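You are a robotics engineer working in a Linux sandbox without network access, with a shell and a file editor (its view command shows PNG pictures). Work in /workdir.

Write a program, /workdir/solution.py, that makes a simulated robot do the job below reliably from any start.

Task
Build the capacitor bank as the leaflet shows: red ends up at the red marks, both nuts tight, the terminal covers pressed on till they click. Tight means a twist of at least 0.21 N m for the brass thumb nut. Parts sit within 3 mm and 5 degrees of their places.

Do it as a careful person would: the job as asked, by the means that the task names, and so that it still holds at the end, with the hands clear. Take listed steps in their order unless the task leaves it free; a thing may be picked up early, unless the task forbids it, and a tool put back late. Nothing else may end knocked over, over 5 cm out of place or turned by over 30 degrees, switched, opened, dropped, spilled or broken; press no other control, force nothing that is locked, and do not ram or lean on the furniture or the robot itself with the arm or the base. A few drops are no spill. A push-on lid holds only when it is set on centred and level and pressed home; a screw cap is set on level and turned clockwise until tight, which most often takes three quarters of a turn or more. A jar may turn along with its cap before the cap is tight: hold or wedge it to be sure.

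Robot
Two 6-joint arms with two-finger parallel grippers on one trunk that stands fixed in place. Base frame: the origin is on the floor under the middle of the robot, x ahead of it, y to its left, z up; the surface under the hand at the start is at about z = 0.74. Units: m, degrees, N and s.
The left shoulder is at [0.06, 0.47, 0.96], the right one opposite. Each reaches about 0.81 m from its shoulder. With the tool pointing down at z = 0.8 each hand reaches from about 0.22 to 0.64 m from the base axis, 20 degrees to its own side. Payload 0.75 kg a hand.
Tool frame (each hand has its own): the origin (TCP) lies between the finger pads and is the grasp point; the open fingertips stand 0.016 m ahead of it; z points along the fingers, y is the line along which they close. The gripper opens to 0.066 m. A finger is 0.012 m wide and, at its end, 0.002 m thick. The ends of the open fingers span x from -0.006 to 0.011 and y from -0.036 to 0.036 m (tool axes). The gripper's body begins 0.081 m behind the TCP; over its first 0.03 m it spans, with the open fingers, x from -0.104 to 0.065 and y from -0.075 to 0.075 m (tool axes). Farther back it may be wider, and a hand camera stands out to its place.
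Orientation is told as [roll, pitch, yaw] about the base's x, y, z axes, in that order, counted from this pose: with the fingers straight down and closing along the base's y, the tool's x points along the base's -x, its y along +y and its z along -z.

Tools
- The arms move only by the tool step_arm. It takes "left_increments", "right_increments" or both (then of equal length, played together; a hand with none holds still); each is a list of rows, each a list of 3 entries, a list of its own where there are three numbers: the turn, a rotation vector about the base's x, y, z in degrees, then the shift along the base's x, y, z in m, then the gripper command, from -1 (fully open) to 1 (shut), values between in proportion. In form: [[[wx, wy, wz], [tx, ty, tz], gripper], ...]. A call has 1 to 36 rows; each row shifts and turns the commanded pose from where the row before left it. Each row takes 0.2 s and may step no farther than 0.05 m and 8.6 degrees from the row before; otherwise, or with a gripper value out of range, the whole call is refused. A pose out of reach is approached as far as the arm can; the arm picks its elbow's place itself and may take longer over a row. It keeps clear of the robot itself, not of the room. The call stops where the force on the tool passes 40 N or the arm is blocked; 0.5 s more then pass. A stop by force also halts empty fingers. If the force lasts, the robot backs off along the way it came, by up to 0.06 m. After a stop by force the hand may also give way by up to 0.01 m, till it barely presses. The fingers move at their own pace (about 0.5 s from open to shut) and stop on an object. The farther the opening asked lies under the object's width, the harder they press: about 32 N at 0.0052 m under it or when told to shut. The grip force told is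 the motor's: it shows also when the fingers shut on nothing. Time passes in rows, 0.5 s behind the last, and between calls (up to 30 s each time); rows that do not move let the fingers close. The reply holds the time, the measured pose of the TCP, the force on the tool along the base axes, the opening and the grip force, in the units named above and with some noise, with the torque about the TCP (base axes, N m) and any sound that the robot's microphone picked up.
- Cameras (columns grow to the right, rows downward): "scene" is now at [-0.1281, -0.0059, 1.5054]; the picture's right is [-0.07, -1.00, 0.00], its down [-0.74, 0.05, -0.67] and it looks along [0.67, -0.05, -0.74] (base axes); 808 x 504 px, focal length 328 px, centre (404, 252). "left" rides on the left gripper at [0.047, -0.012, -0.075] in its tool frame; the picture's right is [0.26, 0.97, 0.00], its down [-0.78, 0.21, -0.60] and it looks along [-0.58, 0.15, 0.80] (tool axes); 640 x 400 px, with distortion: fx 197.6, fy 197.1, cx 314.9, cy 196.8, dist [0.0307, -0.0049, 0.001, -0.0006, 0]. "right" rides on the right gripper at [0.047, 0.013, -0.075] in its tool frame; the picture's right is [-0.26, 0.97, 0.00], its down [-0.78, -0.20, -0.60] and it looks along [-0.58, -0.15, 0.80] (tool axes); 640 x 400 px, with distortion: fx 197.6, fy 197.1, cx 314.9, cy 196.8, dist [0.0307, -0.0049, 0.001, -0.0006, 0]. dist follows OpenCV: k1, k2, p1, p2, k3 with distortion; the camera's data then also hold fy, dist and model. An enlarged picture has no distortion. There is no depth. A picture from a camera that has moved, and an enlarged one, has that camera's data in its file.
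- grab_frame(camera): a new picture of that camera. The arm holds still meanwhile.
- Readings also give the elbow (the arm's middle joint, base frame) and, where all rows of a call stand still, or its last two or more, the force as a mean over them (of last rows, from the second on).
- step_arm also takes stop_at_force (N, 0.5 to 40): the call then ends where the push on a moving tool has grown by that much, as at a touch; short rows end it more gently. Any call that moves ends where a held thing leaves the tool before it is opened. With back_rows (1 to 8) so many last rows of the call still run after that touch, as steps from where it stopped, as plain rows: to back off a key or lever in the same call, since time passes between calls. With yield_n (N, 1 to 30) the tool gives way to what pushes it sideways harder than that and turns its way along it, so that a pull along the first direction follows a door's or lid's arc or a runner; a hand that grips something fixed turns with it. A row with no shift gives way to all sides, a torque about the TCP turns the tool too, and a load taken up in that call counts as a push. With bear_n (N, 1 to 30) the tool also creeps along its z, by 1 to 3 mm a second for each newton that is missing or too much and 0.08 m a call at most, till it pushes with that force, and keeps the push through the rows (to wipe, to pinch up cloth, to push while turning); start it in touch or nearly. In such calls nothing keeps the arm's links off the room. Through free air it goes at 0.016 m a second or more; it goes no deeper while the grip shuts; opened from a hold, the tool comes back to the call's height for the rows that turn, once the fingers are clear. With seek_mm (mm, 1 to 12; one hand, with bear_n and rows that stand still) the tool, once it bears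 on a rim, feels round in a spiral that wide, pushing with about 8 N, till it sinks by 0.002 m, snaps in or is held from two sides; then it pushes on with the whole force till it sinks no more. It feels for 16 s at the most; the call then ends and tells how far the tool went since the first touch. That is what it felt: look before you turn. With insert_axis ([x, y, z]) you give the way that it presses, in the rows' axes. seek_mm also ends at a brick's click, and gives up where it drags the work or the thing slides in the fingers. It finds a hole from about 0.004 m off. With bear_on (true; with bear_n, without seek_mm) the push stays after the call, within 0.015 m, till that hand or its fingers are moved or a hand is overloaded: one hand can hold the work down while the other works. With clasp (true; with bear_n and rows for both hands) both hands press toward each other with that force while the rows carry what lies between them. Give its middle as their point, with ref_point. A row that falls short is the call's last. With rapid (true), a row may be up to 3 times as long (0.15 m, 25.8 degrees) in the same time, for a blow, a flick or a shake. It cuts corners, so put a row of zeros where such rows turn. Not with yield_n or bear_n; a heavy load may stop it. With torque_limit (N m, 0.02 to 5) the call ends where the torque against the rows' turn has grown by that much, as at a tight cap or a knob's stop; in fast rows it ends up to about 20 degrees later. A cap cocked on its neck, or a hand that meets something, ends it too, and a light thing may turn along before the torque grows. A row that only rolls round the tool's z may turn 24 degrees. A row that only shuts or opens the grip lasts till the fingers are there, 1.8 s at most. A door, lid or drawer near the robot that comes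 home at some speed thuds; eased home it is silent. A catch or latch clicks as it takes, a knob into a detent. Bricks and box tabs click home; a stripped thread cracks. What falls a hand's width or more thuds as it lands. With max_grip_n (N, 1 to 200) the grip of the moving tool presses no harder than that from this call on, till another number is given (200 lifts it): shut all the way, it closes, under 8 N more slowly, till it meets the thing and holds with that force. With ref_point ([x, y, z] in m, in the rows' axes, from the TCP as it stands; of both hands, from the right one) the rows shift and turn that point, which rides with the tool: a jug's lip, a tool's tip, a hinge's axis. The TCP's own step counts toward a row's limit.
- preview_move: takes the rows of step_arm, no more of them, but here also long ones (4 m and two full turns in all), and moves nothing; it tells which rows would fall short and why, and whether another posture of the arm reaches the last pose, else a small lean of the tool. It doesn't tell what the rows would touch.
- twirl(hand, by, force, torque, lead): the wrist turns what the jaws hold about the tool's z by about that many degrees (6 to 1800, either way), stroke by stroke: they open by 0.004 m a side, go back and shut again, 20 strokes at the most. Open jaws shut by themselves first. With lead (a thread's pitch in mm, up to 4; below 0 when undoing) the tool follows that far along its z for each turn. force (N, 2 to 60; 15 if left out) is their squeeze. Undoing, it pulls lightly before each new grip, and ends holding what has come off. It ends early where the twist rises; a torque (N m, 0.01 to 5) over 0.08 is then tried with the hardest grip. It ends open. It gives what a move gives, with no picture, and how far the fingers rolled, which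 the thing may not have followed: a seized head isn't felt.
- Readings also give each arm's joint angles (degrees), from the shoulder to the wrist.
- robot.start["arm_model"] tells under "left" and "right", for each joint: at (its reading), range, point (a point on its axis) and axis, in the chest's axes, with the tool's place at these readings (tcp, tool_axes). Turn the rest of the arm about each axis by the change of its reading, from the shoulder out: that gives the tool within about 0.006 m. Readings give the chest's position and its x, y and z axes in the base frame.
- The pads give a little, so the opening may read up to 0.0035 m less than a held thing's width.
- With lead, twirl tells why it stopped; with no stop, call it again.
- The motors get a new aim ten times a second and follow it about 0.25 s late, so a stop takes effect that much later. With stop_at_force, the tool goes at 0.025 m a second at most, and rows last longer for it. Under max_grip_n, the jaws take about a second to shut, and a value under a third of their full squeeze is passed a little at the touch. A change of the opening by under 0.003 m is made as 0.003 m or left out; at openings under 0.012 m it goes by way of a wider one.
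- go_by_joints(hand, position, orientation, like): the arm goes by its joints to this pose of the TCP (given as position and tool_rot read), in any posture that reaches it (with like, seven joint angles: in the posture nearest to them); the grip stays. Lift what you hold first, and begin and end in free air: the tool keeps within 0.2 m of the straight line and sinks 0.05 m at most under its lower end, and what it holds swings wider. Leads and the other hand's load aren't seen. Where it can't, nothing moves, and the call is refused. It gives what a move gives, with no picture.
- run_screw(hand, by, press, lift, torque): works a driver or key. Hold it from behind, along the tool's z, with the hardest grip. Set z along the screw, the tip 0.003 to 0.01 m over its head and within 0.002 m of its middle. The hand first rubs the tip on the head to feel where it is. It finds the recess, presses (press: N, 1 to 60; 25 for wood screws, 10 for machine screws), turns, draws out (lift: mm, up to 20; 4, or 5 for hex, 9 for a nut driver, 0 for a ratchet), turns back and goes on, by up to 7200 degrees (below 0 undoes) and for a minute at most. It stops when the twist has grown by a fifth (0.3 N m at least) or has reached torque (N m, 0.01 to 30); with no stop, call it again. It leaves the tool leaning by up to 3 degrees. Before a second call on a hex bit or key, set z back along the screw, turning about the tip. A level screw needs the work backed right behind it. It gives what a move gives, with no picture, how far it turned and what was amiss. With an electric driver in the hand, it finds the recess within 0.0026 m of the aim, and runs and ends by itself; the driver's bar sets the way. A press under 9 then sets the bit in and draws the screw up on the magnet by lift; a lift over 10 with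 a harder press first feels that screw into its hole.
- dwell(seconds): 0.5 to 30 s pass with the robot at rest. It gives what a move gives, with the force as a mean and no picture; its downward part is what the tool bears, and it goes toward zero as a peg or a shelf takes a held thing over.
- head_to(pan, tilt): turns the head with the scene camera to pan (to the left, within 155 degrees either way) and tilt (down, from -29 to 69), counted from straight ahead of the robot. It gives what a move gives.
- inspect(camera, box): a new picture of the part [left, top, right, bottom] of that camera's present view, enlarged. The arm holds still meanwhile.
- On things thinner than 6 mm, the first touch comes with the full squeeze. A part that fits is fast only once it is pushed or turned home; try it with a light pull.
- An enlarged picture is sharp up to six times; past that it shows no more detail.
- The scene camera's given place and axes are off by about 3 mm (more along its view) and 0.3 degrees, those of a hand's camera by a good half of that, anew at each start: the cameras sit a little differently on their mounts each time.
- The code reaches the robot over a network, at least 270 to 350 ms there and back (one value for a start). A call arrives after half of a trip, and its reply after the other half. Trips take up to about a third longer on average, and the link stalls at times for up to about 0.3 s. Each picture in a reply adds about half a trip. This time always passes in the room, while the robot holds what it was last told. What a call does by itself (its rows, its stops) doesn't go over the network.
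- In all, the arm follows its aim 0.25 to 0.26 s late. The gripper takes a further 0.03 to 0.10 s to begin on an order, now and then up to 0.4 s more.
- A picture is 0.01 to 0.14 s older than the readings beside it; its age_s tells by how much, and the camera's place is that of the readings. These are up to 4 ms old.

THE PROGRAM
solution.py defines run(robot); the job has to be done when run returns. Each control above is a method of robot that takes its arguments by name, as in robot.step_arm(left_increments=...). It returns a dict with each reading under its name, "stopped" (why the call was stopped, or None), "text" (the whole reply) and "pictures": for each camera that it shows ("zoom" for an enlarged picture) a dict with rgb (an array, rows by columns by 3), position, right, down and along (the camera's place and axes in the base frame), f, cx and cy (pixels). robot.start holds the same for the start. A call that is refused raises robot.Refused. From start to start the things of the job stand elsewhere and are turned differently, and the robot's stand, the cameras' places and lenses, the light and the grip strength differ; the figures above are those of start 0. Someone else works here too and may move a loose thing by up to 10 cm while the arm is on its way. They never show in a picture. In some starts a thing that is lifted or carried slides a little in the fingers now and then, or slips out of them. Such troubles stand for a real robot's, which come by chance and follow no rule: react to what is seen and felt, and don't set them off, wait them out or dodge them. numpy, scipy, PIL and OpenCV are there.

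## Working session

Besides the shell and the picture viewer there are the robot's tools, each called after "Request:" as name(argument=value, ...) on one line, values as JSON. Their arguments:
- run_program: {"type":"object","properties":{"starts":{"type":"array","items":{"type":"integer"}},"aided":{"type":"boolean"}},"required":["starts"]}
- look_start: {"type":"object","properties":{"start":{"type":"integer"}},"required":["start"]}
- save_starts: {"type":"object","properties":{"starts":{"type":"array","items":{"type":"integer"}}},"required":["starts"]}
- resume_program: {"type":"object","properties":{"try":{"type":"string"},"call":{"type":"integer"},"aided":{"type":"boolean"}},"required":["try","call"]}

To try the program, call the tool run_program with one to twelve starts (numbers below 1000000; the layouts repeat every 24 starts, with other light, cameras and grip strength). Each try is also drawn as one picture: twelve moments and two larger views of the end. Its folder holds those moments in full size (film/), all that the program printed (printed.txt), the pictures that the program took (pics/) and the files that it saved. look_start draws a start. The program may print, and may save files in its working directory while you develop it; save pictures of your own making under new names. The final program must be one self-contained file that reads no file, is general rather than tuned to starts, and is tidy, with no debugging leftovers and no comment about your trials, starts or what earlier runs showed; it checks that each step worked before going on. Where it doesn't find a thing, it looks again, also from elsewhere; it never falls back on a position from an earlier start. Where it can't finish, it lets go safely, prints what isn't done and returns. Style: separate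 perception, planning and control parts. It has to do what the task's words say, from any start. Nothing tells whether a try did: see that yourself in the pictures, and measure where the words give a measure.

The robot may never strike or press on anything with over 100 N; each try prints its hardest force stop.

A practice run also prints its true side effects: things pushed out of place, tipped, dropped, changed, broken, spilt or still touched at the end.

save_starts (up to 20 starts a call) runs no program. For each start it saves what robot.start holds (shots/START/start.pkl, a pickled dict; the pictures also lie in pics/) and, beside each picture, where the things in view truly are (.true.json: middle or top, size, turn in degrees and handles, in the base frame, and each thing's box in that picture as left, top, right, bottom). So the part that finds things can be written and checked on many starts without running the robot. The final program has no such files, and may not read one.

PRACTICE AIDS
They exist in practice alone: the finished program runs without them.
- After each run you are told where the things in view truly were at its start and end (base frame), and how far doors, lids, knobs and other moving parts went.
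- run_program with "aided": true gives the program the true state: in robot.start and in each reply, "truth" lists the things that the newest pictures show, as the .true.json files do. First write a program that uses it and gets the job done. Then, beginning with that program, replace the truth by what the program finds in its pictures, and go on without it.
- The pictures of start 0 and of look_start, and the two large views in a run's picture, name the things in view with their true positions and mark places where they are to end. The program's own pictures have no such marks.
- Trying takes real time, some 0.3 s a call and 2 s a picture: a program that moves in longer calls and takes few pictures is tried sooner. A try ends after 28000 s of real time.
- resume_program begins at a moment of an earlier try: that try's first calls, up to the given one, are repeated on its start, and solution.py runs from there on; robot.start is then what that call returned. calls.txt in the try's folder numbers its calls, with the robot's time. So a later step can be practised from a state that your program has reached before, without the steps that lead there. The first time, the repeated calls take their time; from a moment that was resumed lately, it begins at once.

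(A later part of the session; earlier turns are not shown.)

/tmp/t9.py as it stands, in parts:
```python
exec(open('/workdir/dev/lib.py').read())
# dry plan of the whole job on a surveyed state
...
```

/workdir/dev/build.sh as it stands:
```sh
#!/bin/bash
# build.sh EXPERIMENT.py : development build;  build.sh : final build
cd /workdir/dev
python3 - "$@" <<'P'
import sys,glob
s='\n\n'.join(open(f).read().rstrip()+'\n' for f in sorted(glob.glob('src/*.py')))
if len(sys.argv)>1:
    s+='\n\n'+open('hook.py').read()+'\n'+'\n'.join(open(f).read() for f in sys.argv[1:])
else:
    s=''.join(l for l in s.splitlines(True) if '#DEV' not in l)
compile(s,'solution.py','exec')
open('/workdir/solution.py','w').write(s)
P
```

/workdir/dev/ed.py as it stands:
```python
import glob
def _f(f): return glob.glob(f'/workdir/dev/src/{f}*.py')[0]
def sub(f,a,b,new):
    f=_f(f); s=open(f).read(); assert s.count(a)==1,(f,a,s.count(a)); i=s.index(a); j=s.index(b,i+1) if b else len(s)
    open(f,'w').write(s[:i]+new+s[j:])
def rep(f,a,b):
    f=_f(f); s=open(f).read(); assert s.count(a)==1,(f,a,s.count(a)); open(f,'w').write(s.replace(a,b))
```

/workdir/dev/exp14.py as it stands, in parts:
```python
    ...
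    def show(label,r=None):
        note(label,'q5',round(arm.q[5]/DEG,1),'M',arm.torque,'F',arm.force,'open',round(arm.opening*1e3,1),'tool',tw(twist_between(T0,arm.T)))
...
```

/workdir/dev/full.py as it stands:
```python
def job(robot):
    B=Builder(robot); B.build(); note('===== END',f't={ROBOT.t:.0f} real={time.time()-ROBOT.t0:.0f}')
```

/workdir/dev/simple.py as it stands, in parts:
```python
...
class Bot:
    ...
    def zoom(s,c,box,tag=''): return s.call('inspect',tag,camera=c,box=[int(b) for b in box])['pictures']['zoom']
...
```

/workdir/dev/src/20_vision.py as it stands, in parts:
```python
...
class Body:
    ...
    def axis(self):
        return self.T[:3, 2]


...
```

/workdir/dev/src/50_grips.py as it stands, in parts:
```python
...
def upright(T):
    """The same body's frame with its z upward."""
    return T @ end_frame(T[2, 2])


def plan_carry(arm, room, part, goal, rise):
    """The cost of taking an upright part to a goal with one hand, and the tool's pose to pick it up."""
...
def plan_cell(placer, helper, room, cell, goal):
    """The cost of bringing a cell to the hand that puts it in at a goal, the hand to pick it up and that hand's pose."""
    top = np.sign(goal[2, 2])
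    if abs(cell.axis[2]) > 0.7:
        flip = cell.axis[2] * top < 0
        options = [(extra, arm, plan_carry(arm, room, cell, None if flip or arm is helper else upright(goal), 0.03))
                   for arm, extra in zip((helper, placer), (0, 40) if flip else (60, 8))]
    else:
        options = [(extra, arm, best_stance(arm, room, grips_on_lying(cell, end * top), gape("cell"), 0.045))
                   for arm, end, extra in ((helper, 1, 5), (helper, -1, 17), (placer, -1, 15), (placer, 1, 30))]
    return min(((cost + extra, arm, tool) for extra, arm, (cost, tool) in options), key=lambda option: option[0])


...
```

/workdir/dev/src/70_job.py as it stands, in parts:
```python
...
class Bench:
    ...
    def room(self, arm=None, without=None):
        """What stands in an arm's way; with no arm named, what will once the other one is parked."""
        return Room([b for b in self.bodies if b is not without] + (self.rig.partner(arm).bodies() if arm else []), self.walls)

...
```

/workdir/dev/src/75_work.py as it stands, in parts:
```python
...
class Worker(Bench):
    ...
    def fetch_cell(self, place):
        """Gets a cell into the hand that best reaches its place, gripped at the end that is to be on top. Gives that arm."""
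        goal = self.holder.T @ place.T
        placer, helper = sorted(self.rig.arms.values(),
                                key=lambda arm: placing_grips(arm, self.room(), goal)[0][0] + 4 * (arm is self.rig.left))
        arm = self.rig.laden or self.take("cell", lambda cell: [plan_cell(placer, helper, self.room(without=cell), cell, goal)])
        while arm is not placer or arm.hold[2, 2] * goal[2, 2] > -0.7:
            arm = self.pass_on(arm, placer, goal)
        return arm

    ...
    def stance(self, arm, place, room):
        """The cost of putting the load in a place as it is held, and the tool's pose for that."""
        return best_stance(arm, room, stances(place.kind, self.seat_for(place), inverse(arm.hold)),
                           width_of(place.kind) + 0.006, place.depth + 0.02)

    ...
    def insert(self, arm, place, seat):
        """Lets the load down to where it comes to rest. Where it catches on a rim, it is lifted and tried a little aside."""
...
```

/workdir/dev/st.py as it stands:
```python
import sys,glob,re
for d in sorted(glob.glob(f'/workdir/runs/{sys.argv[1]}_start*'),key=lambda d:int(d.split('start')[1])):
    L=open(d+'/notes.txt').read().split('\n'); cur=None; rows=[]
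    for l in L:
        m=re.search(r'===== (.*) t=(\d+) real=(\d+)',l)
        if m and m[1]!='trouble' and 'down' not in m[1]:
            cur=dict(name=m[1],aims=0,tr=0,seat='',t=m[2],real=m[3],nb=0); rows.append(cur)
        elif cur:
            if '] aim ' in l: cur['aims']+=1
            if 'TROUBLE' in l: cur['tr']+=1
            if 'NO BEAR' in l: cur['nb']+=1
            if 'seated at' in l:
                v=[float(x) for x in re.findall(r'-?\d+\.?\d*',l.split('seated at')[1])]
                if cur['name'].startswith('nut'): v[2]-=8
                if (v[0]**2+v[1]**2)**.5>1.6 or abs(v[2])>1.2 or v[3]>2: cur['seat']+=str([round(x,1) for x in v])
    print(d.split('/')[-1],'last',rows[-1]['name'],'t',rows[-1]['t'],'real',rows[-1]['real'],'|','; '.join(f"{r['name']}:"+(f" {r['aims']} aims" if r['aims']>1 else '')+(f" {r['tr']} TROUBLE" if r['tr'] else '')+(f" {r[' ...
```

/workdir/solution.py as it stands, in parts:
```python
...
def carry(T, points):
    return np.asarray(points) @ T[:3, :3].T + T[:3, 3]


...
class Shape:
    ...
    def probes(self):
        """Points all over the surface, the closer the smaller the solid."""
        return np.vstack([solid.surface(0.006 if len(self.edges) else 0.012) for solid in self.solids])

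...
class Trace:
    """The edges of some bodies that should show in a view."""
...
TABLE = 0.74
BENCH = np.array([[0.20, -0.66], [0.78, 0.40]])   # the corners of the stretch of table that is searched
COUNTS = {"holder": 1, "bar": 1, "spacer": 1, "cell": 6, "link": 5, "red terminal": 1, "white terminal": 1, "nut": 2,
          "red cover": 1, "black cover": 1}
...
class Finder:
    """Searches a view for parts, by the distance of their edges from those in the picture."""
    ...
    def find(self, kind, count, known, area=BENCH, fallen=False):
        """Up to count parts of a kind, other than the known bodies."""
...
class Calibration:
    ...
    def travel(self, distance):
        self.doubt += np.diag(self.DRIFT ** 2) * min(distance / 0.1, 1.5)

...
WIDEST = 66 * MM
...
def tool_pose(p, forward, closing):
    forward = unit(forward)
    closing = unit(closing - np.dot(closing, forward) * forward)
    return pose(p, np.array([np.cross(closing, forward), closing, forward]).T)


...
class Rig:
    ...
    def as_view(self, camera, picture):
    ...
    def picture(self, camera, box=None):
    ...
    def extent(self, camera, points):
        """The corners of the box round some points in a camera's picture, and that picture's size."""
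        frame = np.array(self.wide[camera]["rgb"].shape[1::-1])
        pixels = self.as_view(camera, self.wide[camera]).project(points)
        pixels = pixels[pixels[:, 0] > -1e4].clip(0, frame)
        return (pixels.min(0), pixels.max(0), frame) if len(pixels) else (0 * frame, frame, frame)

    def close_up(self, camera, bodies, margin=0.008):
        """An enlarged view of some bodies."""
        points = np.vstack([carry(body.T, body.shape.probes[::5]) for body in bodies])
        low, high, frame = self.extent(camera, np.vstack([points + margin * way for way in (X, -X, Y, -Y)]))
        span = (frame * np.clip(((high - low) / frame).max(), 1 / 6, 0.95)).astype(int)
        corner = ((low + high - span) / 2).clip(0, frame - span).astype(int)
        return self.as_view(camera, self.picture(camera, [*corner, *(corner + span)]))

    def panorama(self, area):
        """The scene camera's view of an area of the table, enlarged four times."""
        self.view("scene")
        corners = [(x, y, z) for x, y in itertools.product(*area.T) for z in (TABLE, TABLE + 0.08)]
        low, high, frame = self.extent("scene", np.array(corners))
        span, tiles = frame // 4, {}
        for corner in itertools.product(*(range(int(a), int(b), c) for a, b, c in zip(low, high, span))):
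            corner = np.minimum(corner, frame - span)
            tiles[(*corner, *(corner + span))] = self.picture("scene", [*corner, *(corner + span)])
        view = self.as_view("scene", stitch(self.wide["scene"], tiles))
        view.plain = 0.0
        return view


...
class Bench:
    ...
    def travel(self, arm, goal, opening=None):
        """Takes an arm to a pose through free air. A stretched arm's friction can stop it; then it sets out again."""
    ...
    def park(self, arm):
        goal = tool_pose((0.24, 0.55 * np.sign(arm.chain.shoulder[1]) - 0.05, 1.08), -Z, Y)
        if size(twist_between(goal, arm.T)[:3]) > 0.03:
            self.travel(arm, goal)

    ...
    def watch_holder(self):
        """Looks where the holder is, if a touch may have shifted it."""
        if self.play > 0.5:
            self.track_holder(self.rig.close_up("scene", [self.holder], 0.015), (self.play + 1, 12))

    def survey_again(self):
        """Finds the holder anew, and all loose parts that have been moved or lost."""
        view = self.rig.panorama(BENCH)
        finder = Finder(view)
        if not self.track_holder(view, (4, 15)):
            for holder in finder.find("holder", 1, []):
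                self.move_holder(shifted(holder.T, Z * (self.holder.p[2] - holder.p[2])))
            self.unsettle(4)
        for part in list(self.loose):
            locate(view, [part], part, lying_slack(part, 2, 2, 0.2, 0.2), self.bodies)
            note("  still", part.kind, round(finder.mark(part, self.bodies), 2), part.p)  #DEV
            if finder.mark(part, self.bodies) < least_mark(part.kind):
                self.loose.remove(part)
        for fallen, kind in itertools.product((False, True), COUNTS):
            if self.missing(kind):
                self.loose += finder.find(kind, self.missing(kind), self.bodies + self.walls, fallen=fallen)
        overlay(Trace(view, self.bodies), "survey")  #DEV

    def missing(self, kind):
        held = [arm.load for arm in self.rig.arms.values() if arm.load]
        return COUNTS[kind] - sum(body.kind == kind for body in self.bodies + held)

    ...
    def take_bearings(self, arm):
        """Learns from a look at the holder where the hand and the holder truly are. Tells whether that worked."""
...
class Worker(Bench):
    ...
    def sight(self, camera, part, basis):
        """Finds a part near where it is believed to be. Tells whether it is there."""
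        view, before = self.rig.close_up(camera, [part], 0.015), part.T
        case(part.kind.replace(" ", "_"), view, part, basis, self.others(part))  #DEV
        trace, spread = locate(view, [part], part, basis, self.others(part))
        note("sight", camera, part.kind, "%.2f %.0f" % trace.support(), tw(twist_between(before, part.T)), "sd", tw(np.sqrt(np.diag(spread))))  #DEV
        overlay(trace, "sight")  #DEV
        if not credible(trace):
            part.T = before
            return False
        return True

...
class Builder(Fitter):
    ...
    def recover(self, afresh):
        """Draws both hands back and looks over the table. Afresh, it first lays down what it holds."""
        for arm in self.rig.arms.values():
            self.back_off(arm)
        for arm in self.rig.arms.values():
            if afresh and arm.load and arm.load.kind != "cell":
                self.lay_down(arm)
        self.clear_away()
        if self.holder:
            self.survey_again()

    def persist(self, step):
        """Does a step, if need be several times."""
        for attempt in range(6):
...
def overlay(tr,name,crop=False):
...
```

```bash
cd /workdir/dev; cat > /tmp/e4.py <<'E'
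import sys; sys.path.insert(0,'/workdir/dev')
from ed import *
sub('50','        flip = cell.axis[2] * top < 0','    else:\n        options = [(extra, arm, best_stance','''        ways = ((helper, None, 0), (placer, None, 40)) if cell.axis[2] * top < 0 else \\
            ((placer, upright(goal), 3), (helper, upright(goal), 3), (helper, None, 60))
        options = [(extra, arm, plan_carry(arm, room, cell, target, 0.03)) for arm, target, extra in ways]
''')
rep('75','''        while arm is not placer or arm.hold[2, 2] * goal[2, 2] > -0.7:
''','''        while arm.hold[2, 2] * goal[2, 2] > -0.7 or (arm is helper and self.stance(arm, place, self.room())[0] > 4):
''')
rep('75','''[0][0] + 4 * (arm is self.rig.left))''','''[0][0] + 2 * (arm is self.rig.left))''')
E
python3 /tmp/e4.py; (python3 /tmp/t9.py 035_start21 035_start8 035_start8,0.15 035_start8,0.1 034_start4 > /tmp/o1.txt 2>&1 &) ; python3 /tmp/t9.py 035_start20 034_start11 034_start11,-0.05 035_start21,0,0.05 034_start4,0.1 2>&1 | grep -v floor; sleep 25; cat /tmp/o1.txt
```

```text
035_start20/state_50.pkl 0 0 | bl 1 r^77 r_45/25(5) | bl 2 r^82 r_63/10(1) | bl 3 r^83 r_75/5(1) | cell 1 l^130 > > l_57/10(0) | cell 2 l^94 l_52/20(1) | cell 3 l^100 > r_57/10(0) | cell 4 l^115 > r_65/5(0) | cell 5 l^93 > r_71/0(0) | cell 6 l^67 > r_82/0(0) | spacer r^39 r_71/10(0) | top link 1 r^56 r_61/25(0) | top link 2 r^37 r_89/35(0) | red t r^99 r_54/30(0) | white t r^81 r_80/0(0) | clamp bar r^49 r_98/36(1) | nut 1 r^117 r_87/0(0) | nut 2 r^127 r~54/20(0) l^56 l_81/20(0) | red cover r^117 r_60/35(0) | black cover r^130 r_72/5(0)
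034_start11/state_49.pkl 0 0 | bl 1 r^127 r_58/5(1) | bl 2 r^119 r_76/5(1) | bl 3 r^110 r_93/5(1) | cell 1 l^79 > r_58/10(0) | cell 2 l^110 > r_66/5(0) | cell 3 l^81 > r_72/0(0) | cell 4 l^65 > r_83/0(0) | cell 5 l^61 > r_91/0(0) | cell 6 l^48 > r_97/0(0) | spacer r^53 r_84/5(0) | top link 1 r^94 r_69/5(0) | top link 2 r^106 r_88/5(0) | red t r^76 r_65/15(0) | white t r^109 r_95/0(0) | clamp bar r^51 r_101/22(0) | nut 1 r^124 r_99/0(0) | nut 2 r^67 r_63/25(0) | red cover r^135 r_63/15(0) | black cover r^109 r_94/0(0)
034_start11/state_49.pkl 0 -0.05 | bl 1 r^131 r_72/5(1) | bl 2 r^125 r_85/5(1) | bl 3 r^117 r_99/5(1) | cell 1 l^67 > r_66/5(0) | cell 2 r^59 r_93/20(0) | cell 3 l^56 > r_82/0(0) | cell 4 l^101 > r_91/0(0) | cell 5 l^62 > r_97/0(0) | cell 6 TROUBLE no cell can be gripped
035_start21/state_50.pkl 0.05 0.0 | bl 1 l^87 l_62/5(1) | bl 2 l^86 l_52/15(1) | bl 3 r^95 r_53/0(1) | cell 1 l^74 l_72/0(0) | cell 2 l^87 l_65/5(0) | cell 3 l^114 > r_54/30(0) | cell 4 l^116 l_55/20(0) | cell 5 l^62 > r_59/10(0) | cell 6 l^106 > r_66/5(0) | spacer TROUBLE no spacer can be gripped
034_start4/state_49.pkl 0 0.1 | bl 1 l^84 l_74/5(1) | bl 2 l^82 l_59/10(1) | bl 3 r^75 r_65/5(1) | cell 1 r^54 > l_82/0(0) | cell 2 l^125 l_70/0(0) | cell 3 l^96 > r_55/20(0) | cell 4 l^125 l_59/15(0) | cell 5 l^79 > r_68/5(0) | cell 6 l^70 > r_75/0(0) | spacer l^37 l_71/15(0) | top link 1 l^51 l_81/20(0) | top link 2 r^110 r_62/10(0) | red t r^117 r~52/25(0) l^67 l_86/5(0) | white t r^70 r_73/0(0) | clamp bar l^49 l_97/40(1) | nut 1 r^120 r_85/0(0) | nut 2 r^126 r~57/25(0) l^63 l_95/5(0) 15s | red cover r^125 r~60/10(0) l^60 l_101/20(0) | black cover r^129 r_66/5(0)
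035_start21/state_50.pkl 0 0 | bl 1 l^96 l_76/5(0) | bl 2 l^90 l_62/10(0) | bl 3 r^100 r_63/5(1) | cell 1 l^90 l_85/0(0) | cell 2 l^125 l_73/0(0) | cell 3 l^96 > r_61/25(0) | cell 4 l^124 l_62/15(0) | cell 5 l^67 > r_66/5(0) | cell 6 l^115 > r_74/0(0) | spacer r^47 r_64/15(0) | top link 1 l^68 l_64/0(0) | top link 2 r^96 r_61/10(0) | red t r^80 r~63/10(0) l^60 l_104/20(0) | white t r^107 r_72/0(0) | clamp bar r^49 r_86/40(1) | nut 1 r^124 r_83/0(0) | nut 2 r^121 r~59/10(0) l^61 l_110/20(0) 9s | red cover r^125 r~68/25(0) l^61 l_93/10(0) 13s | black cover r^128 r_71/0(0)
   floor [np.float64(0.0), np.float64(0.0)]
035_start8/state_50.pkl 0 0 | bl 1 r^83 r_53/15(2) | bl 2 r^119 r_63/5(1) | bl 3 r^109 r_86/5(1) | cell 1 l^92 > r_57/20(0) | cell 2 l^90 > r_58/10(0) | cell 3 l^88 > r_66/5(0) | cell 4 l^111 > r_73/0(0) | cell 5 l^65 > r_83/0(0) | cell 6 l^59 > r_91/0(0) | spacer r^49 r_83/15(0) | top link 1 r^107 r_60/10(0) | top link 2 r^92 r_80/5(0) | red t r^97 r_56/20(0) | white t r^57 r_99/10(0) | clamp bar r^49 r_103/32(1) | nut 1 r^102 r_94/0(0) | nut 2 r^126 r_61/35(0) | red cover r^121 r_54/20(0) | black cover r^124 r_88/0(0)
   floor [inf, np.float64(0.0)]
035_start8/state_50.pkl 0 0.15 | bl 1 l^80 l_62/5(1) | bl 2 l^85 l_53/15(1) | bl 3 r^80 r_54/0(1) | cell 1 l^134 > > l_72/0(0) | cell 2 l^108 l_66/5(0) | cell 3 l^83 > r_55/30(0) | cell 4 l^126 l_55/20(0) | cell 5 l^106 > r_60/10(0) | cell 6 l^59 > r_67/5(0) | spacer TROUBLE no spacer can be gripped
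   floor [np.float64(0.0), np.float64(0.3)]
035_start8/state_50.pkl 0 0.1 | bl 1 l^71 l_52/0(1) | bl 2 r^68 r_54/15(1) | bl 3 r^102 r_64/5(1) | cell 1 l^128 > > l_67/5(0) | cell 2 l^90 l_58/10(0) | cell 3 l^109 > r_57/20(0) | cell 4 l^112 > r_59/10(0) | cell 5 l^100 > r_67/5(0) | cell 6 l^64 > r_73/0(0) | spacer TROUBLE no spacer can be gripped
   floor [np.float64(0.4), np.float64(0.0)]
034_start4/state_49.pkl 0 0 | bl 1 r^84 r_59/20(2) | bl 2 r^101 r_63/5(0) | bl 3 r^88 r_89/5(1) | cell 1 l^111 > r_61/25(0) | cell 2 l^102 l_61/15(0) | cell 3 l^106 > r_66/5(0) | cell 4 l^98 > r_74/0(0) | cell 5 l^68 > r_86/0(0) | cell 6 l^56 > r_95/0(0) | spacer r^51 r_76/5(0) | top link 1 r^119 r_61/10(0) | top link 2 r^127 r_83/5(0) | red t r^124 r_62/25(0) | white t r^82 r_94/0(0) | clamp bar r^53 r_95/25(0) | nut 1 r^125 r_101/0(0) | nut 2 r^138 r_56/35(0) 10s | red cover r^134 r_60/25(0) | black cover r^132 r_87/5(0)
   floor [np.float64(2.3), np.float64(0.0)]
```

```bash
cd /workdir/dev; cat > /tmp/e5.py <<'E'
import sys; sys.path.insert(0,'/workdir/dev')
from ed import *
rep('70','''    def missing(self, kind):''','''    def look_around(self):
        """Searches from above, with the hands' cameras, for the parts that the scene camera doesn't show."""
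        for arm, ys in zip((self.rig.right, self.rig.left), np.split(np.linspace(*BENCH[:, 1], 5)[:-1], 2)):
            if arm.load or not any(map(self.missing, COUNTS)):
                continue
            self.travel(arm, tool_pose((0.44, 0.2 * np.sign(arm.chain.shoulder[1]) - 0.1, 0.98), -Z - 0.2 * X, Y), WIDEST)
            self.take_bearings(arm)
            for corner in itertools.product(np.linspace(*BENCH[:, 0], 3)[:-1], ys):
                area = corner + np.array([(0, 0), np.ptp(BENCH, axis=0) / (2, 4)])
                view = self.rig.zoom(arm.side, [(x, y, z) for x, y in itertools.product(*area.T) for z in (TABLE, TABLE + 0.05)])
                self.find_missing(view, area)
            self.park(arm)

    def find_missing(self, view, area=BENCH):
        view.plain = 0.0
        finder = Finder(view)
        for fallen, kind in itertools.product((False, True), COUNTS):
            if self.missing(kind):
                self.loose += finder.find(kind, self.missing(kind), self.bodies + self.walls, area, fallen)
        overlay(Trace(view, self.bodies), "survey")  #DEV

    def missing(self, kind):''')
sub('70','''        for fallen, kind in itertools.product((False, True), COUNTS):
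            if self.missing(kind):
                self.loose += finder.find(kind, self.missing(kind), self.bodies + self.walls, fallen=fallen)''','''    def look_around''','''        self.find_missing(view)

''')
sub('60','''    def close_up(self''','''    def panorama''','''    def zoom(self, camera, points):
        """An enlarged view that holds some points."""
        low, high, frame = self.extent(camera, np.array(points))
        span = (frame * np.clip(((high - low) / frame).max(), 1 / 6, 0.95)).astype(int)
        corner = ((low + high - span) / 2).clip(0, frame - span).astype(int)
        return self.as_view(camera, self.picture(camera, [*corner, *(corner + span)]))

    def close_up(self, camera, body):
        points = carry(body.T, body.shape.probes[::5])
        return self.zoom(camera, np.vstack([points + 0.015 * way for way in (X, -X, Y, -Y)]))

''')
rep('70','self.rig.close_up("scene", [self.holder], 0.015)','self.rig.close_up("scene", self.holder)')
rep('75','self.rig.close_up(camera, [part], 0.015)','self.rig.close_up(camera, part)')
rep('80','''            self.survey_again()
''','''            self.survey_again()
            if afresh:
                self.look_around()
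''')
rep('80','''Afresh, it first lays down what it holds."""''','''Afresh, it lays down what it holds and looks from elsewhere too."""''')
E
python3 /tmp/e5.py; grep -n "close_up" src/*; ./build.sh full.py; python3 -m pyflakes ../solution.py 2>&1 | head
```

```text
src/60_control.py:251:    def close_up(self, camera, body):
src/70_job.py:100:            self.track_holder(self.rig.close_up("scene", self.holder), (self.play + 1, 12))
src/75_work.py:31:        view, before = self.rig.close_up(camera, part), part.T
python3.13: No module named pyflakes
```

Request:
run_program(starts=[21,20,2,8,4,23])

```text
start 21: the program ran to its end; ended at 2114 s after 1290 calls; force stops 0; side effects: none; picture: runs/037_start21/film.png
truly, at the start (base frame, m): capacitor cell middle [0.318, 0.183, 0.763], turned -63.0 degrees; capacitor cell middle [0.421, 0.378, 0.792], turned 74.0 degrees; capacitor cell middle [0.623, 0.316, 0.763], turned 78.0 degrees; capacitor cell middle [0.345, 0.302, 0.792], turned 102.0 degrees; capacitor cell middle [0.497, 0.302, 0.792], turned -64.0 degrees; capacitor cell middle [0.497, 0.378, 0.792], turned 130.0 degrees; link bar middle [0.286, 0.091, 0.756], turned 1.0 degrees; link bar middle [0.286, 0.039, 0.756], turned -2.0 degrees; link bar middle [0.286, -0.013, 0.756], turned 0.0 degrees; link bar middle [0.286, -0.065, 0.756], turned 2.0 degrees; link bar middle [0.286, -0.117, 0.756], turned -1.0 degrees; cell spacer middle [0.511, -0.018, 0.759], turned -91.0 degrees; clamp bar middle [0.588, -0.019, 0.761], turned -91.0 degrees; red terminal middle [0.554, -0.267, 0.756], turned 73.0 degrees; white terminal middle [0.432, -0.31, 0.756], turned 2.0 degrees; red terminal cover middle [0.361, -0.221, 0.751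], turned -97.0 degrees
truly, at the end (base frame, m): capacitor cell middle [0.42, -0.108, 0.799], turned 149.0 degrees; capacitor cell middle [0.421, -0.005, 0.799], turned 69.0 degrees; capacitor cell middle [0.42, -0.056, 0.799], turned 150.0 degrees; capacitor cell middle [0.42, 0.098, 0.799], turned 69.0 degrees; capacitor cell middle [0.419, 0.149, 0.799], turned -89.0 degrees; capacitor cell middle [0.42, 0.046, 0.799], turned 57.0 degrees; link bar middle [0.419, 0.124, 0.756], turned -90.0 degrees; link bar middle [0.42, 0.02, 0.756], turned -90.0 degrees; link bar middle [0.42, -0.083, 0.756], turned 90.0 degrees; cell spacer middle [0.42, 0.02, 0.821], turned -90.0 degrees; clamp bar middle [0.419, 0.02, 0.849], turned -90.0 degrees; red terminal middle [0.419, 0.15, 0.855], turned 107.0 degrees; white terminal middle [0.42, -0.109, 0.855], turned 23.0 degrees; red terminal cover middle [0.419, 0.15, 0.867], turned -113.0 degrees; brass thumb nut middle [0.42, -0.163, 0.86], turned -136.0 degrees; black terminal cover middle [0.42, -0.109, 0.867], turned 65.0 degrees
The capacitor bank is built.

start 20: the program ran to its end; ended at 2071 s after 1298 calls; force stops 0; side effects: none; picture: runs/037_start20/film.png
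truly, at the start (base frame, m): capacitor cell middle [0.299, 0.295, 0.763], turned -138.0 degrees; capacitor cell middle [0.471, 0.278, 0.792], turned 74.0 degrees; capacitor cell middle [0.633, 0.166, 0.763], turned -110.0 degrees; capacitor cell middle [0.395, 0.202, 0.792], turned 102.0 degrees; capacitor cell middle [0.314, 0.194, 0.763], turned -144.0 degrees; capacitor cell middle [0.547, 0.278, 0.792], turned 130.0 degrees; link bar middle [0.372, 0.093, 0.756], turned 2.0 degrees; link bar middle [0.373, 0.041, 0.756], turned -1.0 degrees; link bar middle [0.374, -0.011, 0.756], turned 1.0 degrees; link bar middle [0.375, -0.063, 0.756], turned 3.0 degrees; link bar middle [0.377, -0.115, 0.756], turned 0.0 degrees; cell spacer middle [0.561, -0.092, 0.759], turned -91.0 degrees; clamp bar middle [0.638, -0.093, 0.761], turned -91.0 degrees; red terminal middle [0.556, -0.352, 0.756], turned 12.0 degrees; white terminal middle [0.551, -0.444, 0.756], turned 82.0 degrees; red terminal cover middle [0.37, -0.24, 0.751], turned 34.0 degrees
truly, at the end (base frame, m): capacitor cell middle [0.46, -0.116, 0.799], turned 152.0 degrees; capacitor cell middle [0.454, 0.04, 0.799], turned -110.0 degrees; capacitor cell middle [0.464, -0.22, 0.799], turned 154.0 degrees; capacitor cell middle [0.458, -0.064, 0.799], turned 8.0 degrees; capacitor cell middle [0.462, -0.168, 0.799], turned 157.0 degrees; capacitor cell middle [0.456, -0.013, 0.799], turned 83.0 degrees; link bar middle [0.462, -0.194, 0.756], turned 92.0 degrees; cell spacer middle [0.458, -0.09, 0.821], turned -88.0 degrees; clamp bar middle [0.458, -0.091, 0.849], turned -88.0 degrees; white terminal middle [0.463, -0.22, 0.855], turned 114.0 degrees; red terminal cover middle [0.454, 0.039,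 0.867], turned 102.0 degrees; brass thumb nut middle [0.453, 0.093, 0.86], turned 71.0 degrees; black terminal cover middle [0.463, -0.22, 0.867], turned -21.0 degrees; brass thumb nut middle [0.465, -0.274, 0.86], turned 29.0 degrees
The capacitor bank is built.

start 2: the program ran to its end; ended at 1973 s after 1262 calls; force stops 0; side effects: none; picture: runs/037_start2/film.png
truly, at the start (base frame, m): capacitor cell middle [0.319, 0.196, 0.763], turned 101.0 degrees; capacitor cell middle [0.498, 0.245, 0.792], turned 72.0 degrees; capacitor cell middle [0.326, 0.064, 0.763], turned 26.0 degrees; capacitor cell middle [0.419, 0.171, 0.792], turned 100.0 degrees; capacitor cell middle [0.666, 0.183, 0.763], turned 106.0 degrees; capacitor cell middle [0.574, 0.242, 0.792], turned 128.0 degrees; link bar middle [0.375, -0.031, 0.756], turned -2.0 degrees; link bar middle [0.372, -0.083, 0.756], turned -5.0 degrees; link bar middle [0.369, -0.135, 0.756], turned -3.0 degrees; link bar middle [0.366, -0.187, 0.756], turned -1.0 degrees; link bar middle [0.364, -0.239, 0.756], turned -4.0 degrees; cell spacer middle [0.566, -0.11, 0.759], turned -88.0 degrees; clamp bar middle [0.642, -0.107, 0.761], turned -88.0 degrees; red terminal middle [0.549, -0.413, 0.756], turned 109.0 degrees; white terminal middle [0.617, -0.49, 0.756], turned 70.0 degrees; red terminal cover middle [0.387, -0.357, 0.751], turned -169.0 degrees
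truly, at the end (base frame, m): capacitor cell middle [0.472, -0.052, 0.799], turned 150.0 degrees; capacitor cell middle [0.473, -0.103, 0.799], turned -121.0 degrees; capacitor cell middle [0.473, -0.155, 0.799], turned 149.0 degrees; capacitor cell middle [0.473, 0.002, 0.799], turned -12.0 degrees; capacitor cell middle [0.473, -0.26, 0.799], turned 149.0 degrees; capacitor cell middle [0.473, -0.207, 0.799], turned -154.0 degrees; link bar middle [0.473, -0.234, 0.756], turned 90.0 degrees; link bar middle [0.472, -0.025, 0.756], turned 90.0 degrees; link bar middle [0.473, -0.129, 0.756], turned 90.0 degrees; cell spacer middle [0.473, -0.129, 0.821], turned -90.0 degrees; clamp bar middle [0.472, -0.13, 0.849], turned -90.0 degrees; white terminal middle [0.473, -0.26, 0.855], turned 95.0 degrees; red terminal cover middle [0.473, 0.001, 0.867], turned 170.0 degrees; brass thumb nut middle [0.473, 0.054, 0.86], turned -105.0 degrees; black terminal cover middle [0.473, -0.26, 0.867], turned -97.0 degrees; brass thumb nut middle [0.472, -0.314, 0.86], turned -6.0 degrees
The capacitor bank is built.

start 8: the program ran to its end; ended at 1152 s after 563 calls; force stops 1, the hardest at 40 N; side effects: bank cell2 on the floor; picture: runs/037_start8/film.png
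truly, at the start (base frame, m): capacitor cell middle [0.322, 0.206, 0.763], turned 159.0 degrees; capacitor cell middle [0.471, 0.228, 0.792], turned 74.0 degrees; capacitor cell middle [0.361, 0.064, 0.763], turned -103.0 degrees; capacitor cell middle [0.395, 0.152, 0.792], turned 102.0 degrees; capacitor cell middle [0.681, 0.178, 0.763], turned 17.0 degrees; capacitor cell middle [0.547, 0.228, 0.792], turned 130.0 degrees; link bar middle [0.37, -0.058, 0.756], turned -7.0 degrees; link bar middle [0.362, -0.109, 0.756], turned -10.0 degrees; link bar middle [0.354, -0.161, 0.756], turned -8.0 degrees; link bar middle [0.347, -0.212, 0.756], turned -6.0 degrees; link bar middle [0.339, -0.263, 0.756], turned -9.0 degrees; cell spacer middle [0.566, -0.118, 0.759], turned -89.0 degrees; clamp bar middle [0.643, -0.117, 0.761], turned -89.0 degrees; red terminal middle [0.55, -0.418, 0.756], turned -74.0 degrees; white terminal middle [0.657, -0.464, 0.756], turned -142.0 degrees; red terminal cover middle [0.44, -0.412, 0.751], turned -157.0 degrees
truly, at the end (base frame, m): capacitor cell middle [0.471, -0.155, 0.799], turned 139.0 degrees; capacitor cell middle [0.471, -0.051, 0.799], turned 150.0 degrees; capacitor cell middle [0.471, 0.001, 0.799], turned -27.0 degrees; capacitor cell middle [0.471, -0.207, 0.799], turned 150.0 degrees; capacitor cell middle [0.471, -0.105, 0.799], turned -15.0 degrees; link bar middle [0.361, -0.116, 0.756], turned -10.0 degrees; link bar middle [0.354, -0.167, 0.756], turned -8.0 degrees; link bar middle [0.472, -0.234, 0.756], turned 90.0 degrees; cell spacer middle [0.566, -0.118, 0.759], turned -89.0 degrees; clamp bar middle [0.643, -0.117, 0.761], turned -89.0 degrees; red terminal middle [0.55, -0.418, 0.756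], turned -74.0 degrees; white terminal middle [0.657, -0.464, 0.756], turned -142.0 degrees; red terminal cover middle [0.44, -0.412, 0.751], turned -157.0 degrees; brass thumb nut middle [0.488, -0.438, 0.746], turned -97.0 degrees; black terminal cover middle [0.398, -0.472, 0.751], turned -110.0 degrees; brass thumb nut middle [0.345, -0.421, 0.746], turned -72.0 degrees
Stopped, as no cell is in sight. Not done: cell 6, spacer, top link 1, top link 2, red terminal, white terminal, clamp bar, nut 1, nut 2, tightening the nuts, red cover, black cover, clearing the hands.

start 4: the program ran to its end; ended at 1026 s after 624 calls; force stops 8, the hardest at 41 N; side effects: none; picture: runs/037_start4/film.png
truly, at the start (base frame, m): capacitor cell middle [0.582, 0.287, 0.763], turned -148.0 degrees; capacitor cell middle [0.41, 0.279, 0.792], turned 73.0 degrees; capacitor cell middle [0.609, 0.186, 0.763], turned 116.0 degrees; capacitor cell middle [0.333, 0.203, 0.792], turned 101.0 degrees; capacitor cell middle [0.284, 0.084, 0.763], turned -78.0 degrees; capacitor cell middle [0.486, 0.278, 0.792], turned 129.0 degrees; link bar middle [0.319, -0.023, 0.756], turned -5.0 degrees; link bar middle [0.313, -0.075, 0.756], turned -8.0 degrees; link bar middle [0.307, -0.126, 0.756], turned -6.0 degrees; link bar middle [0.301, -0.178, 0.756], turned -4.0 degrees; link bar middle [0.295, -0.23, 0.756], turned -7.0 degrees; cell spacer middle [0.509, -0.086, 0.759], turned -91.0 degrees; clamp bar middle [0.586, -0.088, 0.761], turned -91.0 degrees; red terminal middle [0.4, -0.33, 0.756], turned -34.0 degrees; white terminal middle [0.534, -0.335, 0.756], turned 95.0 degrees; red terminal cover middle [0.356, -0.385, 0.751], turned -162.0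 degrees
truly, at the end (base frame, m): capacitor cell middle [0.438, -0.106, 0.799], turned 146.0 degrees; capacitor cell middle [0.433, -0.001, 0.799], turned 67.0 degrees; capacitor cell middle [0.44, -0.157, 0.799], turned 158.0 degrees; capacitor cell middle [0.427, 0.104, 0.799], turned 40.0 degrees; capacitor cell middle [0.434, -0.053, 0.799], turned -28.0 degrees; capacitor cell middle [0.43, 0.051, 0.799], turned 94.0 degrees; link bar middle [0.439, -0.132, 0.756], turned 93.0 degrees; link bar middle [0.302, -0.172, 0.756], turned -5.0 degrees; link bar middle [0.296, -0.222, 0.756], turned -8.0 degrees; cell spacer middle [0.511, -0.087, 0.759], turned -90.0 degrees; clamp bar middle [0.588, -0.087, 0.761], turned -90.0 degrees; red terminal middle [0.4, -0.33, 0.756], turned -34.0 degrees; white terminal middle [0.534, -0.335, 0.756], turned 95.0 degrees; red terminal cover middle [0.356, -0.385, 0.751], turned -162.0 degrees; brass thumb nut middle [0.336, -0.307, 0.746], turned 21.0 degrees; black terminal cover middle [0.34, -0.475, 0.751], turned 114.0 degrees
Stopped, as no spacer can be gripped. Not done: spacer, top link 1, top link 2, red terminal, white terminal, clamp bar, nut 1, nut 2, tightening the nuts, red cover, black cover, clearing the hands.

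start 23: the program ran to its end; ended at 1438 s after 876 calls; force stops 0; side effects: none; picture: runs/037_start23/film.png
truly, at the start (base frame, m): capacitor cell middle [0.687, 0.242, 0.763], turned 131.0 degrees; capacitor cell middle [0.418, 0.283, 0.792], turned 70.0 degrees; capacitor cell middle [0.306, 0.089, 0.763], turned -31.0 degrees; capacitor cell middle [0.337, 0.212, 0.792], turned 98.0 degrees; capacitor cell middle [0.577, 0.205, 0.763], turned 78.0 degrees; capacitor cell middle [0.494, 0.277, 0.792], turned 126.0 degrees; link bar middle [0.302, -0.005, 0.756], turned -2.0 degrees; link bar middle [0.3, -0.057, 0.756], turned -5.0 degrees; link bar middle [0.297, -0.109, 0.756], turned -3.0 degrees; link bar middle [0.295, -0.161, 0.756], turned -1.0 degrees; link bar middle [0.292, -0.213, 0.756], turned -4.0 degrees; cell spacer middle [0.52, -0.08, 0.759], turned -90.0 degrees; clamp bar middle [0.597, -0.08, 0.761], turned -90.0 degrees; red terminal middle [0.608, -0.336, 0.756], turned -66.0 degrees; white terminal middle [0.502, -0.354, 0.756], turned 7.0 degrees; red terminal cover middle [0.305, -0.335, 0.751], turned -126.0 degrees
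truly, at the end (base frame, m): capacitor cell middle [0.419, -0.215, 0.799], turned -30.0 degrees; capacitor cell middle [0.417, -0.057, 0.799], turned 50.0 degrees; capacitor cell middle [0.418, -0.163, 0.799], turned 145.0 degrees; capacitor cell middle [0.415, 0.046, 0.799], turned 51.0 degrees; capacitor cell middle [0.418, -0.11, 0.799], turned 152.0 degrees; capacitor cell middle [0.416, -0.006, 0.799], turned 95.0 degrees; link bar middle [0.415, 0.02, 0.756], turned 91.0 degrees; link bar middle [0.419, -0.189, 0.756], turned 90.0 degrees; link bar middle [0.418, -0.084, 0.756], turned 91.0 degrees; cell spacer middle [0.418, -0.084, 0.821], turned -89.0 degrees; clamp bar middle [0.418, -0.084, 0.849], turned -89.0 degrees; red terminal middle [0.415, 0.046, 0.855], turned -13.0 degrees; white terminal middle [0.42, -0.215, 0.855], turned 35.0 degrees; red terminal cover middle [0.305, -0.335, 0.751], turned -126.0 degrees; brass thumb nut middle [0.416, -0.004, 0.86], turned 53.0 degrees; black terminal cover middle [0.341, -0.459, 0.751], turned 80.0 degrees
Stopped, as the nut isn't where it was. Not done: nut 2, tightening the nuts, red cover, black cover, clearing the hands.
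```

```bash
cd /workdir/dev; python3 st.py 037 2>&1 | cut -c1-420; grep -E "TROUBLE|  ! " ../runs/037_start*/notes.txt | sed 's/..\/runs\/037_//; s/notes.txt://' | cut -c1-170
```

```text
037_start2 last END t 1973 real 3447 | bottom link 3: 2 aims; cell 5: 1 nb; top link 2:[1.1, 0.1, 1.3, 1.3]; white terminal: 1 nb; clamp bar: 1 nb; nut 1: 1 nb; red cover:[-1.3, -1.3, 1.1, 0.2]; black cover: 1 nb
037_start4 last END t 1026 real 1101 | bottom link 1: 4 aims; bottom link 2: 3 aims; cell 3: 1 nb; cell 4: 1 TROUBLE; cell 5: 1 nb; cell 6: 1 nb; spacer: 6 TROUBLE
037_start8 last END t 1151 real 1228 | cell 3: 1 TROUBLE; cell 4: 1 nb; cell 5: 1 nb; cell 6: 6 TROUBLE
037_start20 last END t 2071 real 3820 | bottom link 2: 1 nb; bottom link 3: 3 aims; cell 4: 1 nb; cell 6: 2 aims 1 nb; white terminal: 1 nb; clamp bar: 1 nb; nut 2: 2 aims[0.9, 1.5, -7.0, 0.0]; red cover: 2 aims[-1.2, -1.7, 0.5, 0.3]; black cover: 1 nb
037_start21 last END t 2114 real 4100 | finding the parts: 1 nb; bottom link 1:[-0.6, -0.1, -1.2, 0.8]; cell 4: 1 nb; cell 5: 1 nb; spacer: 2 aims[0.7, 0.6, -1.4, 0.1]; top link 2: 2 aims; red terminal: 2 aims 1 nb; clamp bar: 1 nb; nut 1: 1 nb; nut 2: 2 aims[-0.0, 0.6, -7.2, 0.2]; red cover: 2 aims[1.0, 0.9, 1.4, 0.2]; black cover: 1 nb[-0.3, 2.3, 0.2, 0.1]
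037_start23 last END t 1438 real 1738 | bottom link 1: 1 nb[-0.3, 0.5, -1.3, 0.8]; cell 4: 2 aims; cell 6: 1 nb; red terminal: 1 nb; clamp bar: 1 nb; nut 1: 1 nb; nut 2: 6 TROUBLE[-0.1, -0.3, -10.5, 0.6]
start2/[1211]   ! step_arm None ['heard: snap']
start2/[1255]   ! step_arm None ['heard: snap']
start20/[589]   ! step_arm None ['right hand out of reach, approached as far as the arm can: row 3 (row 3: joint 2 at its end (1 is at the shoulder); short by 0.003 m and
start20/[1254]   ! step_arm None ['heard: snap']
start20/[1291]   ! step_arm None ['heard: snap']
start21/[1245]   ! step_arm None ['heard: snap']
start21/[1283]   ! step_arm None ['heard: snap']
start23/[742]   ! step_arm stopped in row 8 (right hand): the held thing left the tool; the commanded pose is now the measured one ['stopped in row 8 (right hand): the he
start23/[742] TROUBLE the nut isn't in the hand
start23/[794] TROUBLE the nut isn't where it was
start23/[812] TROUBLE the nut isn't where it was
start23/[830] TROUBLE the nut isn't where it was
start23/[850] TROUBLE the nut isn't where it was
start23/[868] TROUBLE the nut isn't where it was
start4/[375]   ! step_arm stopped in row 4 (right hand): the force on the tool passed its limit at 40 N (the readings are from after the stop); the commanded pose is now 
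start4/[377]   ! step_arm stopped in row 8 (right hand): the force on the tool passed its limit at 40 N (the readings are from after the stop); the commanded pose is now 
start4/[379]   ! step_arm stopped in row 6 (right hand): the force on the tool passed its limit at 40 N (the readings are from after the stop); the commanded pose is now 
start4/[380]   ! step_arm stopped in row 6 (right hand): the force on the tool passed its limit at 40 N (the readings are from after the stop); the commanded pose is now 
start4/[381]   ! step_arm stopped in row 6 (right hand): the force on the tool passed its limit at 40 N (the readings are from after the stop); the commanded pose is now 
start4/[382]   ! step_arm stopped in row 7 (right hand): the force on the tool passed its limit at 40 N (the readings are from after the stop); the commanded pose is now 
start4/[383]   ! step_arm stopped in row 6 (right hand): the force on the tool passed its limit at 40 N (the readings are from after the stop); the commanded pose is now 
start4/[384]   ! step_arm stopped in row 7 (right hand): the force on the tool passed its limit at 41 N (the readings are from after the stop); the commanded pose is now 
start4/[391] TROUBLE the fingers don't come to the cell
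start4/[543] TROUBLE no spacer can be gripped
start4/[558] TROUBLE no spacer can be gripped
start4/[573] TROUBLE no spacer can be gripped
start4/[588] TROUBLE no spacer can be gripped
start4/[603] TROUBLE no spacer can be gripped
start4/[616] TROUBLE no spacer can be gripped
start8/[78]   ! step_arm stopped in row 1 (right hand): the force on the tool passed its limit at 40 N (the readings are from after the stop); the commanded pose is now t
start8/[177]   ! step_arm None ['heard: thud']
start8/[254] TROUBLE the cell isn't where it was
start8/[453] TROUBLE no cell is in sight
start8/[468] TROUBLE no cell is in sight
start8/[497] TROUBLE no cell is in sight
start8/[512] TROUBLE no cell is in sight
start8/[540] TROUBLE no cell is in sight
start8/[555] TROUBLE no cell is in sight
```

```bash
cd /workdir/dev; ls; wc -l src/*; ls ../runs | tail -12
```

```text
B0.pkl
B1.pkl
a.png
a.txt
an1.py
an10.py
an11.py
an12.py
an13.py
an14.py
an15.py
an16.py
an17.py
an18.py
an19.py
an2.py
an20.py
an3.py
an4.py
an4b.py
an4c.py
an6.pkl
an6.py
an6b.py
an6c.py
an9.py
b.txt
build.sh
bundle.py
cal0.py
cal1.py
cal2.py
cfg.py
ed.py
exp1.py
exp10.py
exp11.py
exp12.py
exp13.py
exp14.py
exp15.py
exp16.py
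exp17.py
exp18.py
exp2.py
exp3.py
exp4.py
exp5.py
exp6.py
exp7.py
exp8.py
exp9.py
f_008_start6.jpg
f_008_start6.pkl
f_009_start1.jpg
f_009_start1.pkl
f_009_start10.jpg
f_009_start10.pkl
f_009_start11.jpg
f_009_start11.pkl
f_009_start13.jpg
f_009_start13.pkl
f_009_start2.jpg
f_009_start2.pkl
f_009_start7.jpg
f_009_start7.pkl
fing.py
fing2.py
fitlathe.py
full.py
g0.png
g1.png
g2.png
g3.png
g4.png
hold.py
hook.py
kin.py
lay.py
leads.npy
leaf.py
lib.py
ln
ls5.py
mock.py
nt
nuts.py
ov0.py
parts0.py
parts1.py
plot.py
sh.py
sheet.py
sheet0.png
sheet10.png
simple.py
src
src_ctx6
src_ctx7
src_ctx8
st.py
stats.py
t1.py
t2.py
t_find.py
t_plan.py
tools.py
tri.py
truth.txt
vis0.py
    95 src/00_head.py
   180 src/10_shapes.py
    95 src/15_parts.py
   343 src/20_vision.py
   163 src/25_finder.py
   111 src/40_arm.py
    72 src/45_room.py
   275 src/50_grips.py
   266 src/60_control.py
   196 src/70_job.py
   345 src/75_work.py
   172 src/77_fasten.py
   102 src/80_main.py
  2415 total
035_start10
035_start2
035_start20
035_start21
035_start8
035_start9
037_start2
037_start20
037_start21
037_start23
037_start4
037_start8
```

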